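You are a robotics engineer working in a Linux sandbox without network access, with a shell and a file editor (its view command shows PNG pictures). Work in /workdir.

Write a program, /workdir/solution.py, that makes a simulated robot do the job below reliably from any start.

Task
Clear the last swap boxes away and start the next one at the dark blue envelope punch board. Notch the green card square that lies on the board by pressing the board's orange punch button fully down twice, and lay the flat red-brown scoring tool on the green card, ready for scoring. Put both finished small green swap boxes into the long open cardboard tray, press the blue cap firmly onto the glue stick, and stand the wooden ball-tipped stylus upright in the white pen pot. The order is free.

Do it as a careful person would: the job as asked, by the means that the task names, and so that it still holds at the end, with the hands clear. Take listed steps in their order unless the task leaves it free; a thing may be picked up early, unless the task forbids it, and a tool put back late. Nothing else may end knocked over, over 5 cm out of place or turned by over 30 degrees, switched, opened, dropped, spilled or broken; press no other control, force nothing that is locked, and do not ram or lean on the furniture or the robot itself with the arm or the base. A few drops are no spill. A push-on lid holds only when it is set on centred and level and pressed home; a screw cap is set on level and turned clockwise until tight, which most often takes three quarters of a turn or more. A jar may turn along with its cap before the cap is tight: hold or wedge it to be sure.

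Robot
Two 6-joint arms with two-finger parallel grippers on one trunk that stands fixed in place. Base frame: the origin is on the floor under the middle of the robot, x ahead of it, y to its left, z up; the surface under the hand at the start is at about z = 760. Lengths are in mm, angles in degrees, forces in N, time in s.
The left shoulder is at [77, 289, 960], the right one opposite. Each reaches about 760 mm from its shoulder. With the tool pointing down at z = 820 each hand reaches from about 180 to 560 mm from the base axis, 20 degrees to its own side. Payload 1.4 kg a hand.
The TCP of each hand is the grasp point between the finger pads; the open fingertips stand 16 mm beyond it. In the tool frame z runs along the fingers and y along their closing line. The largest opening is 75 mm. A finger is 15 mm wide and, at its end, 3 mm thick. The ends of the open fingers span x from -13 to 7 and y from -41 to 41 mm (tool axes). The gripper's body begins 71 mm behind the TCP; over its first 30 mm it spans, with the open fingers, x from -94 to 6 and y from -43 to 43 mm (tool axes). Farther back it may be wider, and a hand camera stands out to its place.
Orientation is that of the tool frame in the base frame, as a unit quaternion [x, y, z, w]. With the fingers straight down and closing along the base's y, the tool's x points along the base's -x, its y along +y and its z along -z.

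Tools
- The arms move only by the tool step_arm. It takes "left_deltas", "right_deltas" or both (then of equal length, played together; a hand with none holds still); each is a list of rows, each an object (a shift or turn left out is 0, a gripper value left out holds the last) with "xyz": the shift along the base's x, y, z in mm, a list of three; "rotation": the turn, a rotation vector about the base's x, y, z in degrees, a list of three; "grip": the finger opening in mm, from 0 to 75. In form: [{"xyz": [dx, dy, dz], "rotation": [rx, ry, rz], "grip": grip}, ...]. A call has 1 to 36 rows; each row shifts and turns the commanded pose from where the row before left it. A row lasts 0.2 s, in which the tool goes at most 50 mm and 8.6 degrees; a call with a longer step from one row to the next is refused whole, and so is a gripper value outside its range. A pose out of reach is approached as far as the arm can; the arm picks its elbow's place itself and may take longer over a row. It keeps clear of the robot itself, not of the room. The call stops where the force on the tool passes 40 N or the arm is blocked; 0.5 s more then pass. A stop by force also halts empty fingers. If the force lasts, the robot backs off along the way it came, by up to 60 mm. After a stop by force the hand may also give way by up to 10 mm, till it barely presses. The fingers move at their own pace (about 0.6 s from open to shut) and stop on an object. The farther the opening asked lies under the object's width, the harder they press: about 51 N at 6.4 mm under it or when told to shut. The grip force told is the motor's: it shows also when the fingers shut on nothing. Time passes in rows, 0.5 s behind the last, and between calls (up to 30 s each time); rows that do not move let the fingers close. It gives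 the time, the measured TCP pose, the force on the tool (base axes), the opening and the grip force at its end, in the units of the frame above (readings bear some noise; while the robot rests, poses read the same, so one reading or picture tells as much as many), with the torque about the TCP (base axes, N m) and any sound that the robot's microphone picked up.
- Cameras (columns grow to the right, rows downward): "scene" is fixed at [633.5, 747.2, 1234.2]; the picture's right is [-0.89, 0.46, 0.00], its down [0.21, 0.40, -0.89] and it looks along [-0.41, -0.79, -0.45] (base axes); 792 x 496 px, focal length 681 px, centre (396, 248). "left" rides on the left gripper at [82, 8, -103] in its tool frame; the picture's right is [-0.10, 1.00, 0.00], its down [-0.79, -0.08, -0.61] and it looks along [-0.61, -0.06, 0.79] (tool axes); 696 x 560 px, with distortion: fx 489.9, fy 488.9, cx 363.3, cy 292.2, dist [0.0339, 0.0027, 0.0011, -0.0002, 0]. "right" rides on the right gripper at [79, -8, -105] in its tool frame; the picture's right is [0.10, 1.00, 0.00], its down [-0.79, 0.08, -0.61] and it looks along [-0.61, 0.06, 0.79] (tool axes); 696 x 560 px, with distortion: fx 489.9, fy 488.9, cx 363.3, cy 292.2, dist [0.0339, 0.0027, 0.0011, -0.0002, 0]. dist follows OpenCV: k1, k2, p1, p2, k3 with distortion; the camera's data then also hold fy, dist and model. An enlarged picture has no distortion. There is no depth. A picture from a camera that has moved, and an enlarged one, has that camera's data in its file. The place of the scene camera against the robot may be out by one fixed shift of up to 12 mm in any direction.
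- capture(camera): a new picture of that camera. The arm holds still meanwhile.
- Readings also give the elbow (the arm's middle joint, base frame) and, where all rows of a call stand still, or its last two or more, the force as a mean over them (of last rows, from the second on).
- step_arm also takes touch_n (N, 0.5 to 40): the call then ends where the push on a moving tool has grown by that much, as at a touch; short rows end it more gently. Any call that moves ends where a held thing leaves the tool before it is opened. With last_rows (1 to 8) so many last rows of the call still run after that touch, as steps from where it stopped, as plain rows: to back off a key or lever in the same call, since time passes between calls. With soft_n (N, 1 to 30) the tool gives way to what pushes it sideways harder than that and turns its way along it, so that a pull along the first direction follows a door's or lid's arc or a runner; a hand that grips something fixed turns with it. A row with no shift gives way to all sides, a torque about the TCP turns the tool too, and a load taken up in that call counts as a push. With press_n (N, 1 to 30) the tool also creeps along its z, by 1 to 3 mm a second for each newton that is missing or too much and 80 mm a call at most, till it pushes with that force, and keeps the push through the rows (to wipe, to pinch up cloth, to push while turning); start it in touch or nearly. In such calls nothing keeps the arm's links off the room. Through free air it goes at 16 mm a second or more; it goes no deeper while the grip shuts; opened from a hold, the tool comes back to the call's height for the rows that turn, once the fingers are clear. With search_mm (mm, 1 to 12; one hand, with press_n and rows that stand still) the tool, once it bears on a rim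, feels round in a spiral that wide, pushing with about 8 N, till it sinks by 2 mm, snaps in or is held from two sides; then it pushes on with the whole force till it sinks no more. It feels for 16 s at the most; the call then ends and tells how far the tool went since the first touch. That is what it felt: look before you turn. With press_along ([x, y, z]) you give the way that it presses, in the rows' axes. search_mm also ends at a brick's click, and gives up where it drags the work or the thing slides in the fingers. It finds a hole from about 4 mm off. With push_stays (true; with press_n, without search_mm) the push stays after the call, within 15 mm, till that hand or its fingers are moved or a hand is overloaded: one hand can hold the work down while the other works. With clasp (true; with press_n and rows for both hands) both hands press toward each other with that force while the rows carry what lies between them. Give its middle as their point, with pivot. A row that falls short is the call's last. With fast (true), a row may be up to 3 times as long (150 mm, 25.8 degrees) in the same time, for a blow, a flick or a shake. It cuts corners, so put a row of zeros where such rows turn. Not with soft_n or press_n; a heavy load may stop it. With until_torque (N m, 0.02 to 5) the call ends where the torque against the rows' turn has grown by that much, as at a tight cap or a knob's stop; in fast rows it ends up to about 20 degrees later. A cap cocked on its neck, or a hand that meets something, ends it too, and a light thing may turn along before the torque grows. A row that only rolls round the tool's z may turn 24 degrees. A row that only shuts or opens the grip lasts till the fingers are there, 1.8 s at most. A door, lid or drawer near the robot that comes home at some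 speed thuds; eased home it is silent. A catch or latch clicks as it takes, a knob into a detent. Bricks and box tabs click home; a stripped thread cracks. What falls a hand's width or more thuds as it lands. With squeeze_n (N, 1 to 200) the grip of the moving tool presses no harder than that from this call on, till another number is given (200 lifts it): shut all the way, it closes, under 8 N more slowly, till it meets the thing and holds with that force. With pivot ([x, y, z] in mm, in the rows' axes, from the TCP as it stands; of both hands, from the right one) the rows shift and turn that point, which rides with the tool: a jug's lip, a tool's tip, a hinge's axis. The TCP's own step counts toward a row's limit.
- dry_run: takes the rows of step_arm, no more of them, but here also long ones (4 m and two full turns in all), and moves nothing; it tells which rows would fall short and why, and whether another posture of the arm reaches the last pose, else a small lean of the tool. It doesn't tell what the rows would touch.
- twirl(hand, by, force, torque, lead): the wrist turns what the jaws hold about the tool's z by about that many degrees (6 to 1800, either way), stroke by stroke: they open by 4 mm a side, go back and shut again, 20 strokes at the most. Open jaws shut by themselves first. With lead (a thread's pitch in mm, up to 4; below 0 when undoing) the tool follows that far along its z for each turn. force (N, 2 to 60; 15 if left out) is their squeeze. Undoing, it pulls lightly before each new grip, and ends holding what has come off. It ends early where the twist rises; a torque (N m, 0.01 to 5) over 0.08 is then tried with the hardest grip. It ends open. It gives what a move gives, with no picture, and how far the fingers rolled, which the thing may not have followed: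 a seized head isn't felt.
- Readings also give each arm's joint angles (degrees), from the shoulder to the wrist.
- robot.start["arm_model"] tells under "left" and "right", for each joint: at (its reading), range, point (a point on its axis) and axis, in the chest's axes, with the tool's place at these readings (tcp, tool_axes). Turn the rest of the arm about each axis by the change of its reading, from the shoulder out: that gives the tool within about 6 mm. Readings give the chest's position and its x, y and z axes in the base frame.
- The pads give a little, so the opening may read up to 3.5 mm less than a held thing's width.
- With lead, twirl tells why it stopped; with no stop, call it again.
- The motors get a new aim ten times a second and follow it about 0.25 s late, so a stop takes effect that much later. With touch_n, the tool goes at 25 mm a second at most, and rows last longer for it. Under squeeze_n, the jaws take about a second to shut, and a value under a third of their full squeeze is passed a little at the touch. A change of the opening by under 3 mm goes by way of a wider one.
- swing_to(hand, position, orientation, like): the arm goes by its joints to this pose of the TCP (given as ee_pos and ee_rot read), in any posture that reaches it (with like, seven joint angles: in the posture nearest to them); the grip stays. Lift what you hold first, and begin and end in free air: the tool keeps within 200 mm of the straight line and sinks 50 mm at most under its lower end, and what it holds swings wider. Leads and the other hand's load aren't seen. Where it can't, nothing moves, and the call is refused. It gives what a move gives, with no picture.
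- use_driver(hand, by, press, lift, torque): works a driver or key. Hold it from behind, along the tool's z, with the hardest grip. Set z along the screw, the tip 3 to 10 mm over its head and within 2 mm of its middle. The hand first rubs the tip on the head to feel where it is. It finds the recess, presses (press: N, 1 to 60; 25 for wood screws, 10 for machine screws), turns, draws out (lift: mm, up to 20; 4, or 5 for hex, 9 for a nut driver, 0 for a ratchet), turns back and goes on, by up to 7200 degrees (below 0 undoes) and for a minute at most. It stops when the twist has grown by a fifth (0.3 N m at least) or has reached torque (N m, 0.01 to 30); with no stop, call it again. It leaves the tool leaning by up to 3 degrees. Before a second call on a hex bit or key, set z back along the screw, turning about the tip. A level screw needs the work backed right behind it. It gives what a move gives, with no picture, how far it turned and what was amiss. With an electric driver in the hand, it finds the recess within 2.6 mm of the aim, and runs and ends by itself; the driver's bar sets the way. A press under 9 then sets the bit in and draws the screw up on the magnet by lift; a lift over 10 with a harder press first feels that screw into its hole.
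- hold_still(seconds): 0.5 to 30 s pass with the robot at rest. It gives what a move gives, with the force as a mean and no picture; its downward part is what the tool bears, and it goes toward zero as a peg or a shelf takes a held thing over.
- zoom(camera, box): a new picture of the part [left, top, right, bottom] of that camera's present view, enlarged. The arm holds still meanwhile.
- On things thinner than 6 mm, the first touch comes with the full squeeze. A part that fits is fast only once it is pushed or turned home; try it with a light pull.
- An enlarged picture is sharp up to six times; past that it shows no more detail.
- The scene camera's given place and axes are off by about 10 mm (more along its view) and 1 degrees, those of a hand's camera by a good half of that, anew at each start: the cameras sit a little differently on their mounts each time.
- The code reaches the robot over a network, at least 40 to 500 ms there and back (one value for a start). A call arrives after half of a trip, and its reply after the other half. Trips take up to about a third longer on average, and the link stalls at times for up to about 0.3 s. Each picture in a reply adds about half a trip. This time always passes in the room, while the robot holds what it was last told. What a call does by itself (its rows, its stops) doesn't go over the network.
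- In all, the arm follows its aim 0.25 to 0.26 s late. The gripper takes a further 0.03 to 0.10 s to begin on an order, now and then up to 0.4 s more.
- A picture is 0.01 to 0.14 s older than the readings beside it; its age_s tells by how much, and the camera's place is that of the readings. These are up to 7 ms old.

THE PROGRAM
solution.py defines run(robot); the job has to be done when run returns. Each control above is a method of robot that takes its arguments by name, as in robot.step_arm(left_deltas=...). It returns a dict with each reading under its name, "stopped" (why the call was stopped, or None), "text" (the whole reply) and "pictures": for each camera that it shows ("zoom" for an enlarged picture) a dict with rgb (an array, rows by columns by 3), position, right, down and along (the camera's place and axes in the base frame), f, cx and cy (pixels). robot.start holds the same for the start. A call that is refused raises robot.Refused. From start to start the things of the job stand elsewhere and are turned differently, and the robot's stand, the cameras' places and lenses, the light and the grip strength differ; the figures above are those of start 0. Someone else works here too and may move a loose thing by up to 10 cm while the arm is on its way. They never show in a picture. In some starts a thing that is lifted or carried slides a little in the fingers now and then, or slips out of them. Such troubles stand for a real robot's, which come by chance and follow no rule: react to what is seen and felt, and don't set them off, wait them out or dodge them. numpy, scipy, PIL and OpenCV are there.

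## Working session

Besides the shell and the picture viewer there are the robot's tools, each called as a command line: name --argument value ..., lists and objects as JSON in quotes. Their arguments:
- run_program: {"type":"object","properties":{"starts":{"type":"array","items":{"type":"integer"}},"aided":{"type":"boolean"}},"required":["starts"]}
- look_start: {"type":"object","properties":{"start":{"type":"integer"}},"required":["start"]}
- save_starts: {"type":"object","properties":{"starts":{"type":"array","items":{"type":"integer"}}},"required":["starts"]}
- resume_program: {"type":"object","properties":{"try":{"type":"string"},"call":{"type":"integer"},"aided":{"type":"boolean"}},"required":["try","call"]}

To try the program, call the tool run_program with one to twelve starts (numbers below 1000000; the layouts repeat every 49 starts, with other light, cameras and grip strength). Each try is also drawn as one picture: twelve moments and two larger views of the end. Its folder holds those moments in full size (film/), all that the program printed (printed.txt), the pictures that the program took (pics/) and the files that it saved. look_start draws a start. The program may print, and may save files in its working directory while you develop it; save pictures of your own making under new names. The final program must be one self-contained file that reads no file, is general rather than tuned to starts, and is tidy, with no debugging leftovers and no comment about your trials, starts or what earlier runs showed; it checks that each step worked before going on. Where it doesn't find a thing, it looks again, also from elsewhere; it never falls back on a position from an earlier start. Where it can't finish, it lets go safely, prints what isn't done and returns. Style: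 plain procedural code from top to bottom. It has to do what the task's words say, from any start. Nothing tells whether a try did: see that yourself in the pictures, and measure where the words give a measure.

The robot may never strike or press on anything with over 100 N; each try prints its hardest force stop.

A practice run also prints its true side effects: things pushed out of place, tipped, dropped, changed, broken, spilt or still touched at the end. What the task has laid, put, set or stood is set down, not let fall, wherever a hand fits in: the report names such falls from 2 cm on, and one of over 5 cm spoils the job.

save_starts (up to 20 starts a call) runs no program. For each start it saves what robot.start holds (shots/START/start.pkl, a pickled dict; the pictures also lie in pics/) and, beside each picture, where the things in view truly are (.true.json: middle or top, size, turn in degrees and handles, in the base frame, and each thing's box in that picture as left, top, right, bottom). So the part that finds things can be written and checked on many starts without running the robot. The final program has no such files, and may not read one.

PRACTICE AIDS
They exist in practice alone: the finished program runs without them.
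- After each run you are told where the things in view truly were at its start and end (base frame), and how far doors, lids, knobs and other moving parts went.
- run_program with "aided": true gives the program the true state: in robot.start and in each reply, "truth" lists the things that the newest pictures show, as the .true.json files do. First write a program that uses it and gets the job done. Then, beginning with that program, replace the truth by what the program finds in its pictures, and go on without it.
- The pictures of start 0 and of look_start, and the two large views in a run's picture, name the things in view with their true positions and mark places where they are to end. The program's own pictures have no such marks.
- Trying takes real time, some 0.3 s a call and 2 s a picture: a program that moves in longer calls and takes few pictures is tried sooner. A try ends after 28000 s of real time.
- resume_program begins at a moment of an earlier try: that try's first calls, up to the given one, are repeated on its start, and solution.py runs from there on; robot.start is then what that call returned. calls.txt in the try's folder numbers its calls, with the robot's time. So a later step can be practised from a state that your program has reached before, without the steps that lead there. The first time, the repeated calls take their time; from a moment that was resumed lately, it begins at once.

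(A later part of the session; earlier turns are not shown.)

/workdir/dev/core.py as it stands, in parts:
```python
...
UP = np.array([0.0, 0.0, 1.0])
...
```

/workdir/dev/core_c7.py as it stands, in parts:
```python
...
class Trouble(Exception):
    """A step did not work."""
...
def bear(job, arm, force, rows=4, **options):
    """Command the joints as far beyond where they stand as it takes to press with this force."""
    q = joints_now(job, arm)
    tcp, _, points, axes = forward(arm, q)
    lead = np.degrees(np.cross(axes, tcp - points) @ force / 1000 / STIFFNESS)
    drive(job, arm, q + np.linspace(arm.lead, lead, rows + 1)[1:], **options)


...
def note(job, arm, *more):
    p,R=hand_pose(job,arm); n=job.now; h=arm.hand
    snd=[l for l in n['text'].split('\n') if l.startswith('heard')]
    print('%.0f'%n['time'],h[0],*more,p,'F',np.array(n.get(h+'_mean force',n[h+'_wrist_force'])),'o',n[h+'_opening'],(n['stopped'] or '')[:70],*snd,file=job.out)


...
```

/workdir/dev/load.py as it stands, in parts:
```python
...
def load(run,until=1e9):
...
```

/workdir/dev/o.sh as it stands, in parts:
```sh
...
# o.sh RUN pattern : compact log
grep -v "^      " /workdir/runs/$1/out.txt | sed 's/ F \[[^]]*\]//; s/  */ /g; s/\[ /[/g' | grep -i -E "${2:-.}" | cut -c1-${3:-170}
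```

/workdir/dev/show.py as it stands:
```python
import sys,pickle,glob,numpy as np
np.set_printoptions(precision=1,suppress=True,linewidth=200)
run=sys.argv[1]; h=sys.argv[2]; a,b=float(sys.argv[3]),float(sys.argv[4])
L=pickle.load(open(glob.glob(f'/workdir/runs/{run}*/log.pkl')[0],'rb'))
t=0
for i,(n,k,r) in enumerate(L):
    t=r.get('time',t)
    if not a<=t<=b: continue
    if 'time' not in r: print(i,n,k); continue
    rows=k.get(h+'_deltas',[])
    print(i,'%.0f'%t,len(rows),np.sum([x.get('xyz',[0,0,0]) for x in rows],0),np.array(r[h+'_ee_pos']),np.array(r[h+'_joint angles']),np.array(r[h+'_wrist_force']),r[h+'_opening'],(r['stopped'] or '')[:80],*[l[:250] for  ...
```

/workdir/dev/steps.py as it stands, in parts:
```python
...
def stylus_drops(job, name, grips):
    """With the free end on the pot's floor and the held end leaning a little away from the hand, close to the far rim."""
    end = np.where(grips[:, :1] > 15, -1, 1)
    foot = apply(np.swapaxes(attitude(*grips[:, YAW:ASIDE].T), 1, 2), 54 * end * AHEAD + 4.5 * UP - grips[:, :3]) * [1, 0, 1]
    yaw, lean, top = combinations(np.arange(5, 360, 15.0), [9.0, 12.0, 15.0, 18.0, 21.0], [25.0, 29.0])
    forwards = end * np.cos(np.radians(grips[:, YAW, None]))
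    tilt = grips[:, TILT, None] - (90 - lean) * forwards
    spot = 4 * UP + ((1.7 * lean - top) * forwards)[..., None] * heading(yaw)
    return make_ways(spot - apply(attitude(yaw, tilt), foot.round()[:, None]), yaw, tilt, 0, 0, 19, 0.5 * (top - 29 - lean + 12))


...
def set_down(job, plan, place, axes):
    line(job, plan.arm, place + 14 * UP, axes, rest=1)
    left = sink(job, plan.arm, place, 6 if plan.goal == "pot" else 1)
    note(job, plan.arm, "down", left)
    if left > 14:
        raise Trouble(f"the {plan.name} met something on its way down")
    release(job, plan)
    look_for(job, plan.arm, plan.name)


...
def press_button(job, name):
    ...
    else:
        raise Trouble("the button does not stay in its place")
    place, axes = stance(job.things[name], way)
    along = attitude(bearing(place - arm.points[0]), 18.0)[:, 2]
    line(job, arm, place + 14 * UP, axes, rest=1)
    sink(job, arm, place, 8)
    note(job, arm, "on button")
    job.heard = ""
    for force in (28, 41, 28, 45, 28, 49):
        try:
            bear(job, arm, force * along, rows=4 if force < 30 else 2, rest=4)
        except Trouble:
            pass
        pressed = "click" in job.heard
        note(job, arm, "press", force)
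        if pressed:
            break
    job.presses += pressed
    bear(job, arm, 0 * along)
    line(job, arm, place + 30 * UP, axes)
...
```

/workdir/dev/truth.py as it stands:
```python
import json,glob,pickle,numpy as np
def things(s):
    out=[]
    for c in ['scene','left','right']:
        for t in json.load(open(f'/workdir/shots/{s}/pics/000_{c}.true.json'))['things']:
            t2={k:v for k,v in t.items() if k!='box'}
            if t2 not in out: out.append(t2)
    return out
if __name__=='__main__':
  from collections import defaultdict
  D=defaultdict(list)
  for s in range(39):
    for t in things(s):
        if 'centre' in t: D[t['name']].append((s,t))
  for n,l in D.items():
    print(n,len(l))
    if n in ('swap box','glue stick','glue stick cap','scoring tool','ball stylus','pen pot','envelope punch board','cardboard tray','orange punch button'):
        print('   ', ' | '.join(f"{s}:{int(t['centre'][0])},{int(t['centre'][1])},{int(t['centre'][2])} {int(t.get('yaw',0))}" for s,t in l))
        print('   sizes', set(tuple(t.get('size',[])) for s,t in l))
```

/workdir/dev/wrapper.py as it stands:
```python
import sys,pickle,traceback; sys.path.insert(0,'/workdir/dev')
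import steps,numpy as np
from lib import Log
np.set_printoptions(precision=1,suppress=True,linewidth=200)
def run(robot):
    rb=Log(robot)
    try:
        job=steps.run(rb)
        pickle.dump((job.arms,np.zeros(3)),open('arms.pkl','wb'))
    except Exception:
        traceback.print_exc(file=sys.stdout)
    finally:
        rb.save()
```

View /workdir/runs/036_start5/film.png

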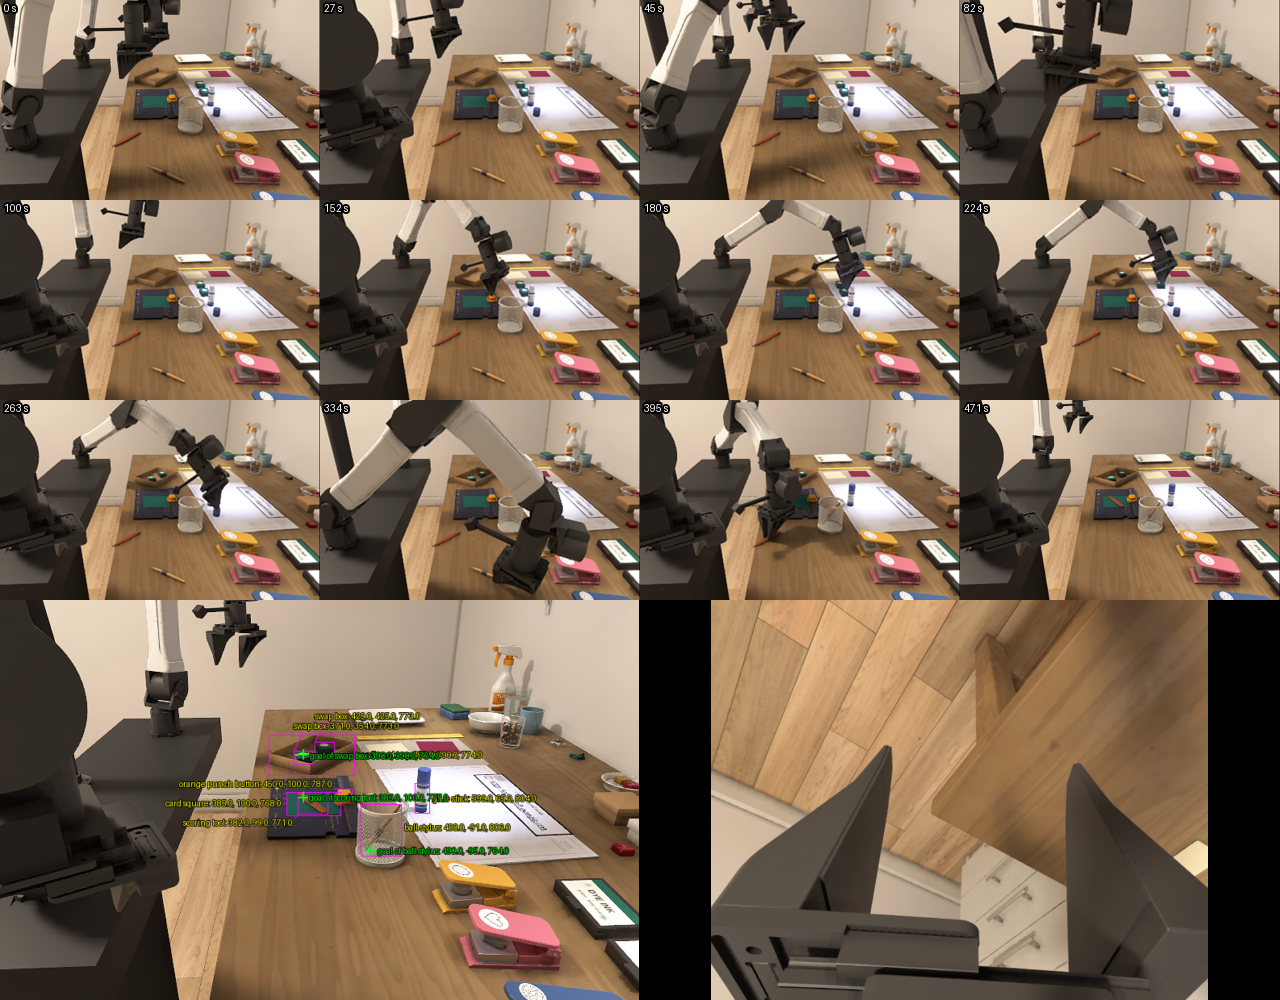

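```bash
cd /workdir; ulimit -v 3000000; ls runs/036_start3; timeout 100 python3 dev/show.py 036_start3 left 160 186 | cut -c1-330; for s in 51 80 5; do echo $s; grep -E "on button|l press" runs/036_start$s/out.txt | sed 's/  */ /g' | cut -c1-130; done
```

```text
arms.pkl
calls.txt
film
film.png
log.pkl
out.txt
pics
printed.txt
solution.py
67 160 2 [-1.1 -0.9 -4. ] [390.8  56.3 807.1] [ 36.2  31.2   0.  105.7  22.6  90.8   5.2] [-0.1  1.2  2.3] 0.0 
68 162 2 [ 0.2 -0.8 -4. ] [390.7  56.2 806.9] [ 36.2  31.3   0.  105.7  22.6  90.8   5.2] [-2.3  1.9  4.1] 0.0 
69 164 8 [ -7.4  10.8 -40.4] [391.6  58.1 804.1] [ 35.9  31.6   0.  105.9  22.1  90.9   5.1] [-5.7  3.5 24.7] 0.0 
70 165 6 [ -8.1   5.6 -24.8] [392.7  55.9 806.5] [ 36.1  31.2   0.  106.2  21.4  90.9   5.1] [-0.7 -0.2  5.1] 0.5 stopped in row 4 (left hand): the force on the tool passed its limit at 40 N (th heard: click
71 167 4 [0. 0. 0.] [393.   56.  806.5] [ 36.1  31.1   0.  106.2  21.3  91.    5.1] [-0.7  0.3  6.9] 0.5 
72 168 4 [ 1.6 -0.9 38.2] [388.3  60.3 823.6] [ 35.8  30.3   0.  102.3  29.4  90.4   5. ] [-1.5 -2.1 -4.2] 0.1 
73 170 5 [-23.3  10.8  35.8] [370.1  67.8 862.1] [ 36.4  22.9   0.  104.   35.1  90.5   5.5] [ 2.9 -2.6 -1.5] 0.1 
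74 capture {'camera': 'left'}
75 172 5 [ 27.7 -11.6 -46.3] [391.9  57.3 823.9] [ 35.8  30.4   0.  102.4  28.1  90.5   5.1] [-4.1  1.6  1.8] 0.1 
76 173 2 [ 1.2 -0.4 -4. ] [393.7  57.4 819.8] [ 35.7  31.    0.  102.4  27.3  90.5   5. ] [-2.3  1.6  1. ] 0.1 
77 174 3 [-1.6 -2.6 -4. ] [393.8  55.5 815.7] [ 35.9  31.7   0.  102.4  26.7  90.6   5. ] [-3.3  2.3  0.8] 0.1 
78 175 2 [-1.2 -0.6 -4. ] [395.5  53.4 812.7] [ 36.   32.2   0.  102.4  25.8  90.6   5.1] [-1.   1.3  1.8] 0.1 
79 176 2 [-2.3  0.9 -4. ] [394.   54.  808.4] [ 36.1  32.3   0.  103.5  24.5  90.6   5.1] [0.6 0.  1.5] 0.1 
80 178 2 [-1.2  0.6 -4. ] [393.9  53.9 807.1] [ 36.1  32.3   0.  103.8  24.   90.6   5.1] [ 1.5 -0.5  3.4] 0.1 
81 179 2 [-1.2  0.6 -4. ] [393.7  54.  806.5] [ 36.1  32.3   0.  104.1  23.7  90.6   5.1] [ 4.3 -2.2  5.3] 0.1 
82 181 8 [ -5.6   8.1 -41.5] [394.2  55.7 804.1] [ 35.9  32.4   0.  104.6  22.8  90.7   5.1] [-5.3  2.9 25.4] 0.1 
83 182 6 [ -8.1   6.3 -24.9] [394.9  54.9 805.6] [ 35.9  32.    0.  104.9  22.5  90.7   5.1] [-0.9  1.   7. ] 0.1 stopped in row 4 (left hand): the force on the tool passed its limit at 40 N (th heard: click
84 184 4 [0. 0. 0.] [395.   54.9 805.6] [ 35.9  32.    0.  104.9  22.5  90.7   5.1] [-0.9  0.8  6.7] 0.1 
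85 185 4 [ 0.6 -0.2 39.1] [391.6  58.6 824.4] [ 35.7  30.6   0.  101.9  29.   90.4   5. ] [-0.7 -0.7 -2.7] 0.1 
51
166 r on button [393.2 -9. 808.5] F [1.3 0.2 4.6] o 0.3 
181 r on button [393.6 -6.3 808.5] F [2.4 2.8 4.2] o 0.3 
80
158 l on button [346.7 54.7 808.9] F [1.5 0.8 4.5] o 0.2 
161 l press 28 [346.3 55. 806. ] F [-6.9 5.1 23.1] o 0.2 
162 l press 41 [346.1 56. 794.6] F [-6.5 5.4 30.5] o 0.2 heard: click
175 l on button [344.6 54.3 808.9] F [-1.8 -0.6 5.4] o 0.2 
177 l press 28 [344.4 54.2 799.3] F [-4.9 4.5 19.8] o 0.2 heard: click
5
152 l on button [444.1 98. 809.6] F [ 0.7 -1.7 5.7] o 0.1 
154 l press 28 [443.3 97.8 806.5] F [-6.3 4.1 25.9] o 0.1 
156 l press 41 [441.6 98.5 794.3] F [-8. 4.5 34.1] o 0.1 heard: click
168 l on button [445.9 97.9 810.6] F [ 0.7 -1.1 4.7] o 0.1 
170 l press 28 [445.5 98.4 799.9] F [-7.2 4. 22. ] o 0.1 heard: click
293 l press 4 [-0.7 0.6 0.8] [591.9 67.4 851.2] F [-2.9 1.5 2.4] o 24.3 
294 l press 8 [-1.8 0.5 -0.6] [590.9 67.3 849.9] F [-3.4 1.5 5.7] o 24.3 
296 l press 12 [-2.5 1.4 -3.4] [590.1 68.3 847. ] F [ 1.2 -0.7 10.1] o 24.3 heard: snap
```

```bash
cd /workdir; ulimit -v 3000000; timeout 100 python3 dev/show.py 036_start5 right 330 367 | cut -c1-170; cat dev/aided.py | head -40; ls dev
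```

```text
182 331 2 [-0.5 -2.7 -4. ] [ 419.5 -340.5  789.2] [-15.   46.5   0.   87.7  53.4  76.6  21. ] [-0.4  1.1  0.4] 23.2 
183 332 2 [-0.2 -1.1 -4. ] [ 419.6 -341.   785.3] [-15.   46.9   0.   87.8  52.7  76.6  20.9] [-0.6  0.1  2.1] 23.2 
184 333 2 [-0.2  0.1 -4. ] [ 419.  -340.8  781.4] [-15.   47.3   0.   88.3  52.   76.6  20.9] [ 0.2 -0.1  1.5] 23.2 
185 334 2 [ 0.1 -0.1 -4. ] [ 419.4 -340.7  778.9] [-15.   47.6   0.   88.3  51.6  76.6  20.9] [-2.4  1.7  3.1] 23.2 
186 335 2 [-0.1 -0.1 -4. ] [ 419.6 -341.1  778.6] [-15.1  47.7   0.   88.3  51.5  76.6  20.9] [-1.7 -0.2  3.6] 23.2 
187 336 2 [-0.3  0.1 -4. ] [ 419.6 -341.3  777.9] [-15.1  47.7   0.   88.3  51.4  76.6  20.9] [-3.2  1.1  6. ] 23.2 
188 337 2 [ 3.7 -2.7  4.9] [ 419.9 -340.9  778.3] [-15.   47.6   0.   88.3  51.4  76.7  20.8] [-0.5  1.5  3.2] 23.0 
189 338 2 [0 0 0] [ 419.6 -340.7  777.7] [-14.9  47.7   0.   88.3  51.4  76.8  20.8] [-1.1  0.6  3.2] 12.9 
190 339 2 [-0.1  1.8 -3. ] [ 419.9 -340.2  777.4] [-14.8  47.8   0.   88.3  51.3  76.8  20.9] [-1.7  0.   5.1] 12.9 
191 340 2 [-0.3  0.9 -3. ] [ 420.2 -340.   777.1] [-14.8  47.8   0.   88.3  51.2  76.8  20.9] [-0.4 -0.3  6.7] 12.9 
192 341 2 [-0.6  0.6 -3. ] [ 420.3 -340.   776.9] [-14.8  47.8   0.   88.3  51.1  76.8  20.9] [ 0.1 -0.7  6.9] 12.9 
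193 342 2 [ 1.4 -3.6  8.1] [ 419.3 -341.4  777.8] [-15.   47.7   0.   88.3  51.4  76.8  20.8] [-4.6  1.9  3.8] 12.9 
194 343 2 [0 0 0] [ 419.3 -340.9  778. ] [-14.9  47.7   0.   88.2  51.5  76.9  20.8] [-2.3  1.3  3.7] 7.3 
195 345 5 [ 2.2  0.3 73.2] [ 418.2 -340.3  835. ] [-14.8  41.9   0.   84.5  61.5  76.9  20.6] [ 0.8 -0.7 -3.7] 7.0 
196 348 13 [-30.3 204.2 195.7] [ 391.3 -138.7 1031.2] [24.5 11.8  0.  80.  66.6 87.3  1.7] [3.9 0.5 0.9] 7.0 
197 capture {'camera': 'right'}
198 352 10 [101.8  50.7 -65.4] [495.1 -87.5 979.9] [ 26.9   7.2   0.  120.6 -13.4  94.    5.8] [-0.5 -0.7  2.2] 7.0 
199 354 8 [ -1.7   0.  -99.6] [492.9 -87.9 877.8] [ 27.1  21.1   0.  131.6 -38.7  94.4   5.6] [ 0.9 -0.6  2.2] 7.0 
200 355 2 [ 0.7  0.  -4. ] [493.  -87.5 872. ] [ 27.2  22.2   0.  131.7 -39.4  94.4   5.6] [-1.5 -2.1  2.1] 7.0 
201 356 2 [ 1.4 -2.  -4. ] [494.1 -88.8 869.4] [ 26.9  22.8   0.  131.8 -40.4  94.3   5.5] [-0.3  0.9  2.3] 7.0 
202 357 2 [ 0.4 -0.7 -4. ] [494.7 -89.3 864.8] [ 26.9  23.7   0.  132.  -41.5  94.3   5.4] [0.1 0.2 3.3] 7.0 
203 358 2 [-0.  -0.3 -4. ] [495.5 -88.7 863.5] [ 26.9  24.3   0.  132.  -42.5  94.3   5.4] [0.7 0.  3.3] 7.0 
204 359 2 [-0.6 -0.8 -4. ] [496.9 -88.2 863. ] [ 26.8  24.9   0.  132.3 -44.1  94.3   5.4] [0.2 0.7 2.7] 7.0 
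205 360 2 [-1.7 -1.2 -4. ] [496.9 -88.1 862.7] [ 26.9  25.2   0.  132.9 -45.9  94.3   5.4] [0.5 0.5 3.7] 7.0 
206 361 2 [0 0 0] [495.7 -88.9 858.6] [ 26.7  25.6   0.  132.9 -45.6  93.9   5. ] [-1.4  0.3  2.8] 19.0 
207 363 6 [ 7.5  4.7 68.8] [496.  -87.9 909.6] [ 26.8  16.4   0.  130.1 -33.8  93.9   4.9] [-0.3 -0.3 -5.1] 19.2 
208 366 12 [-73.8 -38.7  97.5] [ 425.6 -126.  1017.3] [24.1 30.6  0.  56.  80.8 87.   1.4] [-6.5 -1.8 -2.9] 74.9 
209 capture {'camera': 'right'}
import sys,pickle,os,traceback
import core,sight,steps
from steps import *
from lib import Log
np.set_printoptions(precision=1,suppress=True,linewidth=200)
TN={'orange punch button':'button','cardboard tray':'tray','glue stick':'stick','glue stick cap':'cap','scoring tool':'tool','ball stylus':'stylus','pen pot':'pot','card square':'card','swap box':'box'}
def truths(truth):
    out=[]
    for t in truth:
        if 'centre' not in t or t['name'] not in TN or (t['name']=='card square' and t['centre'][2]<766): continue
        n=TN[t['name']]; p=np.array(t['centre']); p[2]={'button':768.7,'card':768.7}.get(n) or t['foot_top_z'][0]
        out.append((n,SimpleNamespace(place=p,yaw=t.get('yaw',0) if n not in('stick','cap','pot','button') else 0.,t=t)))
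    return out
def last_truth(job,count):
    T=[r['truth'] for n,k,r in job.robot.log if n=='capture' and k['camera']!='scene'][-count:]
    return [t for tr in T for t in tr]
def find(job,views,name,near,reach):
    c=[t for n,t in truths(last_truth(job,len(views))) if n==kind_of(name)]
    for t in c: t.place=t.place+job.shift
    if name=='stylus': c=[t for t in c if t.t['size'][2]<30 and t.t['foot_top_z'][1]<800]
    if 'box' in name:
        o=job.things.get('second box' if name=='first box' else 'first box')
        c=[t for t in c if not o or np.linalg.norm((t.place-o.place)[:2])>25]
    if near: c=[t for t in c if np.linalg.norm((t.place-near.place)[:2])<reach]
    if not c: print('   not seen',name,near and near.place,reach,file=job.out); return None
    t=c[-1]
    if near and kind_of(name) in('box','tray'): t.yaw=near.yaw+wrap(t.yaw-near.yaw,180)
    if near and kind_of(name)=='card': t.yaw=near.yaw+wrap(t.yaw-near.yaw,90)
    if near and np.linalg.norm(t.place-near.place)>3: print('   moved',name,near.place,t.place,near.yaw,t.yaw,file=job.out)
    return t
def clutter(job,views):
    for t in last_truth(job,len(views)):
        if t['name']=='circle punch': return [(t['centre'][0]+dx,t['centre'][1]+dy,25,822) for dx in (-30,0,30) for dy in (0,-109)]
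    return []
def watch(job):
    """print whatever has changed place, by the scene camera's truth"""
    r=job.robot.r.capture(camera='scene'); new={}
    for t in r['truth']:
        if 'centre' in t: new.setdefault(t['name'],[]).append((*t['centre'],t.get('yaw',0),t.get('tilt',0)))
    for n,l in new.items():
__pycache__
abs.pkl
aided.py
ba.py
ba2.py
ba_an.py
colours.py
core.py
core_c3.py
core_c5.py
core_c6.py
core_c7.py
core_old.py
data.py
fitmodel.py
lib.py
load.py
mkds.py
mkjob.py
montage.py
o.sh
pics.py
pnp.py
show.py
sight.py
sight_c4.py
sight_c5.py
sight_c6.py
sight_c7.py
steps.py
steps_c3.py
steps_c5.py
steps_c6.py
steps_c7.py
t_abs.py
t_abs2.py
t_c2.py
t_cal.py
t_calres.py
t_calway.py
t_cap.py
t_card.py
t_card0.py
t_cov.py
t_dry.py
t_dry2.py
t_fr.py
t_fr2.py
t_hand.py
t_hover.py
t_kp.py
t_lead.py
t_lev.py
t_match.py
t_move.py
t_perch.py
t_perch2.py
t_plan.py
t_single.py
t_stock.py
t_sty.py
t_tip.py
t_truth.py
t_truth2.py
truth.py
vw.py
wrapper.py
```

```bash
cd /workdir; ulimit -v 3000000; sed -n '197,200p' runs/036_start5/calls.txt | cut -c1-150; timeout 100 python3 - <<'E'
import pickle
L=pickle.load(open('runs/036_start5/log.pkl','rb'))
pickle.dump([(n,k) for n,k,r in L[199:209]],open('dev/replay.pkl','wb'))
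E
cat > solution.py <<'E'
import pickle,numpy as np
np.set_printoptions(precision=1,suppress=True,linewidth=200)
def look(robot,tag):
    r=robot.capture(camera='scene')
    for t in r['truth']:
        if t['name'] in('ball stylus',) and 'centre' in t: print(tag,{k:(np.array(v) if isinstance(v,list) else v) for k,v in t.items() if k not in('name','box')})
    return r
def run(robot):
    r=look(robot,'start')
    b=[t['box'] for t in r['truth'] if t['name']=='pen pot'][0]
    cx,cy=(b[0]+b[2])//2,(b[1]+b[3])//2-15
    for i,(n,k) in enumerate(pickle.load(open('/workdir/dev/replay.pkl','rb'))):
        r=getattr(robot,n)(**k); look(robot,'%d %s'%(199+i,np.array(r['right_ee_pos'])))
        if i in(3,6,7,8): robot.zoom(camera='scene',box=[int(cx-70),int(cy-70),int(cx+70),int(cy+70)])
E
```

```text
197 348.6 s capture
198 351.8 s step_arm
199 354.0 s step_arm
200 355.0 s step_arm
```

resume_program --try "036_start5" --call 198 --aided true

```text
start 5: the program crashed; ended at 350 s after 1 calls; force stops 0; side effects: stylus is still touched; picture: runs/037_start5/film.png
truly, at the start (base frame, mm): orange punch button middle [449.0, 100.0, 787.0], slid to -0.0 (shut 0.0, open 8.0); swap box middle [599.0, 265.0, 773.0], turned -90.0 degrees; cardboard tray top [398.0, 390.0, 764.0], turned -128.0 degrees; swap box middle [599.0, 175.0, 773.0], turned -90.0 degrees; glue stick middle [599.0, 65.0, 804.0], turned -90.0 degrees; scoring tool middle [283.0, -154.0, 763.0], turned -135.0 degrees; card square middle [385.0, 100.0, 768.0]; ball stylus middle [391.0, -316.0, 764.0], turned 144.0 degrees; pen pot top [490.0, -95.0, 764.0], turned -90.0 degrees; envelope punch board middle [391.0, 99.0, 771.0], turned -90.0 degrees; pen pot middle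 [490.0, -95.0, 809.0], turned -90.0 degrees; cardboard tray middle [398.0, 390.0, 774.0], turned -128.0 degrees; glue stick cap middle [600.0, -20.0, 778.0], turned -90.0 degrees; circle punch lever middle [597.0, -226.0, 802.0], turned to -0.0 degrees (shut 0.0, open 7.0); card square middle [604.0, 436.0, 763.0]; circle punch middle [603.0, -225.0, 775.0], turned -86.0 degrees
truly, at the end (base frame, mm): orange punch button middle [450.0, 100.0, 787.0], slid to -0.0 (shut 0.0, open 8.0); swap box middle [371.0, 354.0, 773.0], turned -78.0 degrees; cardboard tray top [399.0, 390.0, 764.0], turned -128.0 degrees; swap box middle [429.0, 425.0, 773.0], turned -78.0 degrees; glue stick middle [601.0, 64.0, 804.0], turned -90.0 degrees; scoring tool middle [283.0, -154.0, 763.0], turned -135.0 degrees; card square middle [385.0, 100.0, 768.0]; ball stylus middle [501.0, -89.0, 929.0], turned -164.0 degrees; pen pot top [490.0, -95.0, 764.0], turned -90.0 degrees; pen pot middle [490.0, -95.0, 809.0], turned -90.0 degrees; glue stick cap middle [600.0, 64.0, 839.0], turned -102.0 degrees; circle punch lever middle [597.0, -226.0, 802.0], turned to -0.0 degrees (shut 0.0, open 7.0); circle punch middle [603.0, -225.0, 775.0], turned -86.0 degrees; envelope punch board middle [391.0, 99.0, 771.0], turned -90.0 degrees; heart punch lever middle [604.0, -335.0, 803.0], turned to -0.0 degrees (shut 0.0, open 7.0); cardboard tray middle [399.0, 390.0, 774.0], turned -128.0 degrees
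truly, parts that move: orange punch button slides from 0 (shut) to 8 (open) mm: -0 at the start, -0 to 8 on the way, -0 at the end; circle punch lever turns from 0 (shut) to 7 (open) degrees: -0 at the start, -0 to -0 on the way, -0 at the end; heart punch lever turns from 0 (shut) to 7 (open) degrees: -0 at the start, -0 to -0 on the way, -0 at the end; flower embosser lever turns from 0 (shut) to 7 (open) degrees: -0 at the start, -0 to -0 on the way, -0 at the end
start {'centre': array([501., -89., 929.]), 'size': array([108.,   9.,   9.]), 'yaw': -164.0, 'tilt': 75, 'foot_top_z': array([875., 983.])}
Traceback (most recent call last):
  File "solution.py", line 10, in run
    b=[t['box'] for t in r['truth'] if t['name']=='pen pot'][0]
       ~^^^^^^^
KeyError: 'box'
```

```bash
cd /workdir; cat > solution.py <<'E'
import pickle,numpy as np
np.set_printoptions(precision=1,suppress=True,linewidth=200)
def look(robot,tag):
    r=robot.capture(camera='scene')
    for t in r['truth']:
        if t['name'] in('ball stylus',) and 'centre' in t: print(tag,t['centre'],t['yaw'],t.get('tilt'),t['foot_top_z'])
    return r
def run(robot):
    r=look(robot,'start'); p=r['pictures']['scene']
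    d=np.array([490,-95,830.])-p['position']; z=d@p['along']
    cx,cy=p['cx']+p['f']*(d@p['right'])/z,p['cy']+p['f']*(d@p['down'])/z
    for i,(n,k) in enumerate(pickle.load(open('/workdir/dev/replay.pkl','rb'))):
        r=getattr(robot,n)(**k); look(robot,'%d %s'%(199+i,np.array(r['right_ee_pos'])))
        if i in(3,6,7,8): robot.zoom(camera='scene',box=[int(cx-80),int(cy-80),int(cx+80),int(cy+80)])
E
```

```text
(no output)
```

resume_program --try "036_start5" --call 198 --aided true

```text
start 5: the program ran to its end; ended at 368 s after 25 calls; force stops 0; side effects: none; picture: runs/038_start5/film.png
truly, at the start (base frame, mm): orange punch button middle [449.0, 100.0, 787.0], slid to -0.0 (shut 0.0, open 8.0); swap box middle [599.0, 265.0, 773.0], turned -90.0 degrees; cardboard tray top [398.0, 390.0, 764.0], turned -128.0 degrees; swap box middle [599.0, 175.0, 773.0], turned -90.0 degrees; glue stick middle [599.0, 65.0, 804.0], turned -90.0 degrees; scoring tool middle [283.0, -154.0, 763.0], turned -135.0 degrees; card square middle [385.0, 100.0, 768.0]; ball stylus middle [391.0, -316.0, 764.0], turned 144.0 degrees; pen pot top [490.0, -95.0, 764.0], turned -90.0 degrees; envelope punch board middle [391.0, 99.0, 771.0], turned -90.0 degrees; pen pot middle [490.0, -95.0, 809.0], turned -90.0 degrees; cardboard tray middle [398.0, 390.0, 774.0], turned -128.0 degrees; glue stick cap middle [600.0, -20.0, 778.0], turned -90.0 degrees; circle punch lever middle [597.0, -226.0, 802.0], turned to -0.0 degrees (shut 0.0, open 7.0); card square middle [604.0, 436.0, 763.0]; circle punch middle [603.0, -225.0, 775.0], turned -86.0 degrees
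truly, at the end (base frame, mm): orange punch button middle [450.0, 100.0, 787.0], slid to -0.0 (shut 0.0, open 8.0); swap box middle [371.0, 354.0, 773.0], turned -78.0 degrees; cardboard tray top [399.0, 390.0, 764.0], turned -128.0 degrees; swap box middle [429.0, 425.0, 773.0], turned -78.0 degrees; glue stick middle [601.0, 64.0, 804.0], turned -90.0 degrees; scoring tool middle [283.0, -154.0, 763.0], turned -135.0 degrees; card square middle [385.0, 100.0, 768.0]; ball stylus middle [507.0, -86.0, 815.0], turned -160.0 degrees; pen pot top [491.0, -95.0, 764.0], turned -90.0 degrees; pen pot middle [491.0, -95.0, 809.0], turned -90.0 degrees; circle punch lever middle [597.0, -226.0, 802.0], turned to -0.0 degrees (shut 0.0, open 7.0); glue stick cap middle [600.0, 64.0, 839.0], turned -102.0 degrees; circle punch middle [603.0, -225.0, 775.0], turned -86.0 degrees; cardboard tray middle [399.0, 390.0, 774.0], turned -128.0 degrees; envelope punch board middle [391.0, 99.0, 771.0], turned -90.0 degrees; heart punch lever middle [604.0, -335.0, 803.0], turned to -0.0 degrees (shut 0.0, open 7.0)
truly, parts that move: orange punch button slides from 0 (shut) to 8 (open) mm: -0 at the start, -0 to -0 on the way, -0 at the end; circle punch lever turns from 0 (shut) to 7 (open) degrees: -0 at the start, -0 to -0 on the way, -0 at the end; heart punch lever turns from 0 (shut) to 7 (open) degrees: -0 at the start, -0 to -0 on the way, -0 at the end
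start [501.0, -89.0, 929.0] -164.0 75 [875.0, 983.0]
199 [492.7 -88.2 877.5] [499.0, -90.0, 828.0] -163.0 75 [774.0, 881.0]
200 [492.7 -87.2 872.7] [500.0, -90.0, 823.0] -163.0 75 [770.0, 877.0]
201 [494.  -88.7 869.4] [500.0, -90.0, 820.0] -163.0 75 [766.0, 874.0]
202 [494.7 -88.7 865.7] [501.0, -90.0, 816.0] -163.0 75 [763.0, 870.0]
203 [496.3 -87.9 865.3] [503.0, -89.0, 816.0] -163.0 75 [763.0, 870.0]
204 [497.8 -87.5 865.1] [504.0, -88.0, 816.0] -162.0 74 [763.0, 869.0]
205 [498.  -87.4 864.7] [504.0, -88.0, 816.0] -162.0 73 [763.0, 869.0]
206 [498.4 -86.9 866.3] [507.0, -86.0, 815.0] -160.0 71 [763.0, 868.0]
207 [496.7 -87.9 909.6] [507.0, -86.0, 815.0] -160.0 71 [763.0, 868.0]
208 [ 424.9 -125.6 1016. ] [507.0, -86.0, 815.0] -160.0 71 [763.0, 868.0]
```

```bash
cd /workdir; cp dev/wrapper.py solution.py; cat dev/t_sty.py; ulimit -v 3000000; cd dev; timeout 500 python3 t_sty.py 1 2>&1 | cut -c1-200
```

```text
import os,sys,pickle,time; sys.path.insert(0,'/workdir/dev')
from steps import *
from truth import things
from aided import truths
np.set_printoptions(precision=0,suppress=True,linewidth=200)
rng=np.random.default_rng(int(sys.argv[1]))
def mk(s):
    st=pickle.load(open(f'/workdir/shots/{s}/start.pkl','rb')); job=SimpleNamespace(arms={h:make_arm(st,h) for h in HANDS})
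    job.things={}; job.clutter=[]
    for n,t in sorted(truths(things(s)),key=lambda x:-x[1].place[1]): job.things[('second box' if 'first box' in job.things else 'first box') if n=='box' else n]=t
    for t in things(s):
        if t['name']=='circle punch' and 'centre' in t: job.clutter=[(t['centre'][0]+dx,t['centre'][1]+dy,25,822) for dx in (-30,0,30) for dy in (0,-109)]
    for a in job.arms.values(): set_errors(a,rng.normal(size=18)*SPREAD)
    for n in ('first box','second box','cap'): job.things.pop(n,None)
    return job
if __name__=='__main__':
  for s in map(int,sys.argv[2:]) if sys.argv[2:] else range(39):
    job=mk(s); n='stylus'
    if n not in job.things or 'pot' not in job.things: print(s,'missing'); continue
    how=HANDLING[n]; t0=time.time(); out=['pot %s sty %s %4.0f'%(job.things['pot'].place[:2],job.things[n].place[:2],job.things[n].yaw)]
    for k in range(4):
        try: P=best_plan(job,n)
        except Trouble as e: out.append('FAIL'); break
        arm,g=P.arm,P.grip
        D=P.drops(job,n,g[None])[0]
        d=best_way(job,arm,P.goal,D,P.hover,P.bonus); sc=rate(job,arm,n,g,HOVER)
        if P.drops is board_drops:
            out.append('%s x%3d t%3d r%3d a%3d %3.0f dir%3.0f RELAY'%(arm.hand[0],g[0],g[4],g[5],g[6],sc,plan_for(job,n,how.goal,how.drops,how.hover).score))
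            p0,a0=stance(job.things[n],g); p1,a1=stance(job.things['card'],d)
            t=job.things[n]; foot=(t.place-p0)@a0*[1,0,1]
            job.things[n]=SimpleNamespace(place=(p1+a1@foot)*[1,1,0]+768*UP,yaw=bearing(a1@a0.T@heading(t.yaw)))
        else:
            out.append('%s x%3d t%3d r%3d a%3d %3.0f >y%4d t%3d lik%4.1f %3.0f'%(arm.hand[0],g[0],g[4],g[5],g[6],sc,wrap(d[3]),d[4],d[8],rate(job,arm,P.goal,d,P.hover))); break
    print(s,*out,'%.0fs'%(time.time()-t0),sep='|',flush=True)
0|pot [ 440. -195.] sty [ 353. -328.]  165|r x-34 t-12 r  0 a  0   7 >y   5 t 66 lik 0.0   1|4s
1|pot [ 440. -145.] sty [ 345. -312.]  -28|r x 29 t-18 r  0 a  0   6 >y  20 t 57 lik-1.5   1|4s
2|pot [ 440. -195.] sty [ 395. -406.] -166|r x  2 t  0 r  0 a  0  10 dir -5 RELAY|l x-35 t-18 r  0 a  0   7 >y -55 t 63 lik-0.5   4|18s
3|pot [ 416. -164.] sty [ 323. -248.]  175|r x-35 t-18 r  7 a  0   5 >y  20 t 63 lik 1.5   4|4s
4|pot [ 490. -116.] sty [ 455. -231.] -143|r x 31 t  6 r  0 a  0   5 dir-inf RELAY|l x-35 t-18 r  0 a  0   7 >y -40 t 63 lik-0.5   4|14s
5|pot [490. -95.] sty [ 391. -316.]  144|r x-35 t-18 r  0 a  0   9 >y  35 t 63 lik-0.5   3|4s
6|pot [ 490. -145.] sty [ 475. -377.]  -94|r x-35 t-18 r  0 a  0   7 >y  20 t 63 lik-0.5   3|5s
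7|pot [ 466. -171.] sty [ 448. -280.]   35|r x-38 t 12 r  0 a  0   7 dir -9 RELAY|l x-35 t-18 r  0 a  0   7 >y -55 t 63 lik-0.5   4|14s
8|pot [ 351. -176.] sty [ 427. -299.]  144|r x  0 t -6 r  0 a  0  10 dir -8 RELAY|l x-35 t-18 r  0 a  0   7 >y -55 t 63 lik-0.5   4|21s
9|pot [ 439. -183.] sty [ 474. -328.]   95|r x -5 t 18 r  0 a  0   4 dir-inf RELAY|l x-35 t-18 r  0 a  0   7 >y -55 t 63 lik-0.5   4|12s
10|pot [ 440. -145.] sty [ 316. -237.]   89|r x-35 t-18 r  0 a  0   6 >y  20 t 63 lik-0.5   3|5s
11|pot [ 390. -145.] sty [ 224. -261.]  165|r x-35 t-18 r  0 a  0   9 >y  20 t 63 lik-0.5   3|3s
12|pot [ 440. -145.] sty [ 335. -303.]   19|r x 29 t-18 r  0 a  0   6 >y  20 t 57 lik-1.5   1|4s
13|pot [ 391. -156.] sty [ 317. -267.]   21|r x-36 t  0 r  0 a  0  10 dir -5 RELAY|l x-35 t-18 r  0 a  0   7 >y -55 t 63 lik-0.5   4|18s
14|pot [ 440. -195.] sty [ 401. -371.] -166|r x  2 t  0 r  0 a  0  10 dir -4 RELAY|l x-35 t-18 r  0 a  0   7 >y -55 t 63 lik-0.5   4|19s
15|pot [ 490. -145.] sty [ 458. -300.]   13|r x-36 t  0 r  0 a  0  10 dir-inf RELAY|l x-35 t-18 r  0 a  0   7 >y -40 t 63 lik-0.5   4|16s
16|pot [ 490. -145.] sty [ 483. -306.]  120|r x 29 t-18 r  0 a 14  -3 >y  20 t 57 lik-1.5   2|4s
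17|pot [ 390. -145.] sty [ 384. -250.]   31|r x-36 t  0 r  7 a  0   5 dir-inf RELAY|l x-35 t-18 r  0 a  0  10 >y -55 t 63 lik-0.5   4|12s
18|pot [440. -95.] sty [ 278. -209.]  -28|r x 29 t-18 r  0 a  0   6 >y  35 t 57 lik-1.5   2|3s
19|pot [440. -95.] sty [ 425. -290.]  -65|r x-35 t-18 r  0 a  0   6 >y  35 t 63 lik-0.5   3|5s
20|pot [ 490. -145.] sty [ 455. -316.]   34|r x-36 t  0 r  0 a  0  10 dir-inf RELAY|l x-35 t-18 r  0 a  0   7 >y -55 t 63 lik-0.5   4|14s
21|pot [ 440. -145.] sty [ 379. -255.] -134|r x 30 t  0 r  0 a  0   6 dir-inf RELAY|l x-35 t-18 r  0 a  0   7 >y -55 t 63 lik-0.5   4|14s
22|pot [ 398. -219.] sty [ 419. -341.]   60|r x-35 t-18 r  0 a  0   7 >y  20 t 63 lik-0.5   2|4s
23|pot [440. -95.] sty [ 327. -296.] -144|r x-35 t-18 r  0 a  0   9 >y  35 t 63 lik-0.5   3|4s
24|pot [ 440. -145.] sty [ 396. -363.] -178|r x-35 t-18 r  0 a  0   9 >y  20 t 63 lik-0.5   3|3s
25|pot [ 490. -145.] sty [ 355. -308.]  128|r x-35 t-18 r  0 a  0   8 >y  20 t 63 lik-0.5   3|4s
26|pot [ 480. -152.] sty [ 427. -294.]   42|r x-35 t-18 r -7 a  0  -7 >y  20 t 63 lik 1.5   4|2s
27|pot [ 483. -243.] sty [ 418. -322.]  171|r x-34 t-12 r  7 a  0  -1 >y   5 t 63 lik-1.5   1|3s
28|pot [ 339. -178.] sty [ 381. -272.]  -43|r x 29 t-18 r  0 a  0   3 >y  35 t 54 lik-3.0  -0|2s
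29|pot [ 369. -142.] sty [ 385. -276.]   57|r x-35 t-18 r  0 a  0   6 >y  20 t 63 lik 1.5   2|4s
30|pot [ 400. -156.] sty [ 472. -258.]   13|r x-36 t  0 r  0 a  0  11 dir-inf RELAY|l x-35 t-18 r  0 a  0   7 >y -55 t 63 lik-0.5   4|15s
31|pot [ 390. -145.] sty [ 333. -321.] -155|r x-33 t -6 r  0 a -7   5 >y  35 t 63 lik-4.5  -6|3s
32|pot [390. -95.] sty [ 377. -328.]   54|r x-35 t-18 r  0 a  0   6 >y  35 t 63 lik-0.5   3|5s
33|pot [ 407. -152.] sty [ 435. -223.]   -7|r x 24 t  6 r  0 a  0   4 dir-inf RELAY|l x-34 t-12 r  0 a  0   8 >y -55 t 66 lik 0.0   3|13s
34|pot [ 362. -179.] sty [ 444. -280.]   44|r x-37 t  6 r  0 a  0   9 dir -9 RELAY|l x-35 t-18 r  0 a  0   7 >y -55 t 63 lik-0.5   4|14s
35|pot [ 409. -105.] sty [ 358. -288.]   12|r x 28 t-12 r  0 a  0   6 >y  35 t 57 lik-4.5  -4|2s
36|pot [ 440. -195.] sty [ 444. -418.]  133|r x  4 t 12 r  0 a  0   8 dir-inf RELAY|l x-35 t-18 r  0 a  0   8 >y -55 t 63 lik-0.5   4|12s
37|pot [490. -95.] sty [ 356. -257.] -110|r x-35 t-18 r  0 a  0   7 >y  35 t 63 lik-0.5   3|4s
38|pot [ 380. -155.] sty [ 278. -261.] -145|r x  3 t  6 r  0 a  0   8 dir-inf RELAY|l x-35 t-18 r  0 a  0   7 >y -55 t 63 lik-0.5   4|12s
```

```bash
cd /workdir; cat > solution.py <<'E'
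import pickle,numpy as np
np.set_printoptions(precision=1,suppress=True,linewidth=200)
def look(robot,tag,r):
    c=robot.capture(camera='scene')
    for t in c['truth']:
        if t['name'] in('ball stylus',) and 'centre' in t: print(tag,np.array(r['right_ee_pos']),r['right_wrist_force'][2],t['centre'],t.get('tilt'),t['foot_top_z'])
def run(robot):
    L=pickle.load(open('/workdir/dev/replay.pkl','rb'))
    for n,k in L[:7]: r=robot.step_arm(**k)
    r=robot.step_arm(right_deltas=[{'xyz':[-1,-1,-4]},{}]); look(robot,'more',r)
    r=robot.step_arm(**L[7][1]); look(robot,'open',r)
    r=robot.step_arm(**L[8][1]); look(robot,'up',r)
E
```

```text
(no output)
```

resume_program --try "036_start5" --call 198 --aided true

```text
start 5: the program ran to its end; ended at 363 s after 13 calls; force stops 0; side effects: none; picture: runs/039_start5/film.png
truly, at the start (base frame, mm): orange punch button middle [449.0, 100.0, 787.0], slid to -0.0 (shut 0.0, open 8.0); swap box middle [599.0, 265.0, 773.0], turned -90.0 degrees; cardboard tray top [398.0, 390.0, 764.0], turned -128.0 degrees; swap box middle [599.0, 175.0, 773.0], turned -90.0 degrees; glue stick middle [599.0, 65.0, 804.0], turned -90.0 degrees; scoring tool middle [283.0, -154.0, 763.0], turned -135.0 degrees; card square middle [385.0, 100.0, 768.0]; ball stylus middle [391.0, -316.0, 764.0], turned 144.0 degrees; pen pot top [490.0, -95.0, 764.0], turned -90.0 degrees; envelope punch board middle [391.0, 99.0, 771.0], turned -90.0 degrees; pen pot middle [490.0, -95.0, 809.0], turned -90.0 degrees; cardboard tray middle [398.0, 390.0, 774.0], turned -128.0 degrees; glue stick cap middle [600.0, -20.0, 778.0], turned -90.0 degrees; circle punch lever middle [597.0, -226.0, 802.0], turned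 to -0.0 degrees (shut 0.0, open 7.0); card square middle [604.0, 436.0, 763.0]; circle punch middle [603.0, -225.0, 775.0], turned -86.0 degrees
truly, at the end (base frame, mm): orange punch button middle [450.0, 100.0, 787.0], slid to -0.0 (shut 0.0, open 8.0); swap box middle [371.0, 354.0, 773.0], turned -78.0 degrees; cardboard tray top [399.0, 390.0, 764.0], turned -128.0 degrees; swap box middle [429.0, 425.0, 773.0], turned -78.0 degrees; glue stick middle [601.0, 64.0, 804.0], turned -90.0 degrees; scoring tool middle [283.0, -154.0, 763.0], turned -135.0 degrees; card square middle [385.0, 100.0, 768.0]; ball stylus middle [507.0, -86.0, 815.0], turned -160.0 degrees; pen pot top [491.0, -95.0, 764.0], turned -90.0 degrees; pen pot middle [491.0, -95.0, 809.0], turned -90.0 degrees; circle punch lever middle [597.0, -226.0, 802.0], turned to -0.0 degrees (shut 0.0, open 7.0); glue stick cap middle [600.0, 64.0, 839.0], turned -102.0 degrees; circle punch middle [603.0, -225.0, 775.0], turned -86.0 degrees; envelope punch board middle [391.0, 99.0, 771.0], turned -90.0 degrees; heart punch lever middle [604.0, -335.0, 803.0], turned to -0.0 degrees (shut 0.0, open 7.0); grid paper pad middle [699.0, 85.0, 762.0], turned -86.0 degrees
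truly, parts that move: orange punch button slides from 0 (shut) to 8 (open) mm: -0 at the start, -0 to -0 on the way, -0 at the end; circle punch lever turns from 0 (shut) to 7 (open) degrees: -0 at the start, -0 to -0 on the way, -0 at the end; heart punch lever turns from 0 (shut) to 7 (open) degrees: -0 at the start, -0 to -0 on the way, -0 at the end
more [498.8 -87.2 863.8] 5.3 [505.0, -88.0, 816.0] 72 [763.0, 869.0]
open [499.8 -86.3 866.2] 0.5 [507.0, -86.0, 815.0] 71 [763.0, 868.0]
up [494.9 -88.8 906. ] -3.9 [507.0, -86.0, 815.0] 71 [763.0, 868.0]
```

```bash
cd /workdir; ulimit -v 3000000; timeout 100 python3 - <<'E'
import pickle
L=pickle.load(open('runs/036_start3/log.pkl','rb'))
pickle.dump([(n,k) for n,k,r in L[69:71]],open('dev/replay.pkl','wb'))
print(L[70][2]['stopped'])
E
cat > solution.py <<'E'
import pickle,numpy as np
def sc(rows,f): return [{k:(np.array(v)*f).tolist() for k,v in r.items()} for r in rows if r]
def run(robot):
    L=pickle.load(open('/workdir/dev/replay.pkl','rb'))
    pre,more=L[0][1]['left_deltas'],L[1][1]['left_deltas']
    rows=sc(more,0.3)+sc(more,0.3)+[{}]*8+sc(more,-0.6)[::-1]+sc(pre,-1)[::-1]+[{}]*3
    r=robot.step_arm(left_deltas=rows); print(r['stopped'],r['left_ee_pos'],r['left_wrist_force'],r['text'].partition('heard')[2])
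E
python3 - <<'E'
s=open('/workdir/dev/steps.py').read()
s=s.replace("[9.0, 12.0, 15.0, 18.0, 21.0]","[9.0, 12.0]")
s=s.replace('''    note(job, plan.arm, "down", left)
    if left > 14:
        raise Trouble(f"the {plan.name} met something on its way down")
''','''    note(job, plan.arm, "down", left, plan.grip)
    if left > 14:
        raise Trouble(f"the {plan.name} met something on its way down")
    bear(job, plan.arm, -0.5 * UP, rows=2)
    note(job, plan.arm, "eased")
''')
s=s.replace('''    for force in (28, 41, 28, 45, 28, 49):
        try:
            bear(job, arm, force * along, rows=4 if force < 30 else 2, rest=4)
''','''    for force in (27, 32, 36, 39, 42, 45, 49):
        try:
            bear(job, arm, force * along, rest=4)
''')
open('/workdir/dev/steps.py','w').write(s)
E
```

```text
stopped in row 4 (left hand): the force on the tool passed its limit at 40 N (the readings are from after the stop); the commanded pose is now the measured one
```

resume_program --try "036_start3" --call 69

```text
start 3: the program ran to its end; ended at 167 s after 1 calls; force stops 0; side effects: punch button is still touched; picture: runs/040_start3/film.png
truly, at the start (base frame, mm): orange punch button middle [399.0, 50.0, 787.0], slid to -0.0 (shut 0.0, open 8.0); swap box middle [549.0, 215.0, 773.0], turned -90.0 degrees; cardboard tray top [354.0, 415.0, 764.0], turned -91.0 degrees; swap box middle [549.0, 125.0, 773.0], turned -90.0 degrees; glue stick middle [549.0, 15.0, 804.0], turned -90.0 degrees; scoring tool middle [218.0, -155.0, 763.0], turned 96.0 degrees; card square middle [335.0, 50.0, 768.0]; ball stylus middle [323.0, -248.0, 764.0], turned 175.0 degrees; pen pot top [416.0, -164.0, 764.0], turned 112.0 degrees; envelope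 punch board middle [341.0, 49.0, 771.0], turned -90.0 degrees; pen pot middle [416.0, -164.0, 809.0], turned 112.0 degrees; cardboard tray middle [354.0, 415.0, 774.0], turned -91.0 degrees; card square middle [554.0, 386.0, 763.0]; glue stick cap middle [550.0, -70.0, 778.0], turned -90.0 degrees; craft mat middle [631.0, 365.0, 761.0], turned -86.0 degrees; grid paper pad middle [649.0, 35.0, 762.0], turned -86.0 degrees
truly, at the end (base frame, mm): orange punch button middle [400.0, 50.0, 787.0], slid to -0.0 (shut 0.0, open 8.0); swap box middle [549.0, 215.0, 773.0], turned -90.0 degrees; cardboard tray top [354.0, 415.0, 764.0], turned -91.0 degrees; swap box middle [549.0, 125.0, 773.0], turned -90.0 degrees; glue stick middle [549.0, 15.0, 804.0], turned -90.0 degrees; scoring tool middle [218.0, -155.0, 763.0], turned 96.0 degrees; card square middle [335.0, 50.0, 768.0]; ball stylus middle [323.0, -248.0, 764.0], turned 175.0 degrees; pen pot top [416.0, -164.0, 764.0], turned 112.0 degrees; envelope punch board middle [341.0, 49.0, 771.0], turned -90.0 degrees; glue stick cap middle [550.0, -70.0, 778.0], turned -90.0 degrees; pen pot middle [416.0, -164.0, 809.0], turned 112.0 degrees; grid paper pad middle [649.0, 35.0, 762.0], turned -86.0 degrees; circle punch lever middle [547.0, -276.0, 802.0], turned to -0.0 degrees (shut 0.0, open 7.0); cardboard tray middle [354.0, 415.0, 774.0], turned -91.0 degrees; circle punch middle [553.0, -275.0, 775.0], turned -86.0 degrees
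truly, parts that move: orange punch button slides from 0 (shut) to 8 (open) mm: -0 at the start, -0 to 1 on the way, -0 at the end; flower embosser lever turns from 0 (shut) to 7 (open) degrees: -0 at the start, -0 to -0 on the way, -0 at the end; circle punch lever turns from 0 (shut) to 7 (open) degrees: -0 at the start, -0 to -0 on the way, -0 at the end; heart punch lever turns from 0 (shut) to 7 (open) degrees: -0 at the start, -0 to -0 on the way, -0 at the end
None [392.0, 56.3, 806.9] [-5.3, 3.8, 4.1]
```

```bash
cd /workdir; cp dev/wrapper.py solution.py; ulimit -v 3000000; cd dev; timeout 560 python3 t_sty.py 2 0 1 12 16 18 26 27 28 31 33 35 5 2>&1 | cut -c1-200
```

```text
0|pot [ 440. -195.] sty [ 353. -328.]  165|r x-34 t-12 r  0 a  0   7 >y  20 t 66 lik 0.0   1|2s
1|pot [ 440. -145.] sty [ 345. -312.]  -28|r x 29 t-18 r  0 a  0   6 >y  20 t 60 lik 0.0   1|1s
12|pot [ 440. -145.] sty [ 335. -303.]   19|r x 29 t-18 r  0 a  0   6 >y  20 t 60 lik 0.0   1|1s
16|pot [ 490. -145.] sty [ 483. -306.]  120|r x 29 t-18 r  0 a 14  -3 >y  20 t 60 lik 0.0   1|2s
18|pot [440. -95.] sty [ 278. -209.]  -28|r x 29 t-18 r  0 a  0   5 >y  35 t 60 lik 0.0   1|2s
26|pot [ 480. -152.] sty [ 427. -294.]   42|r x-36 t  0 r  0 a  0  10 dir-inf RELAY|l x-35 t-18 r  0 a  0   7 >y -40 t 63 lik-0.5   4|10s
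27|pot [ 483. -243.] sty [ 418. -322.]  171|r x-34 t-12 r  7 a  0  -0 >y   5 t 66 lik 0.0   0|1s
28|pot [ 339. -178.] sty [ 381. -272.]  -43|r x 29 t-18 r  0 a  0   3 >y -10 t 60 lik 0.0  -2|1s
31|pot [ 390. -145.] sty [ 333. -321.] -155|r x-34 t-12 r  0 a -7  -3 >y  20 t 66 lik 0.0   1|2s
33|pot [ 407. -152.] sty [ 435. -223.]   -7|r x 24 t  6 r  0 a  0   4 dir-inf RELAY|l x-35 t-18 r  0 a  0   7 >y -55 t 63 lik-0.5   4|7s
35|pot [ 409. -105.] sty [ 358. -288.]   12|r x 29 t-18 r  0 a  0  -1 >y  35 t 60 lik 0.0   1|1s
5|pot [490. -95.] sty [ 391. -316.]  144|r x-34 t-12 r  0 a  0   9 >y  20 t 66 lik 0.0   2|2s
```

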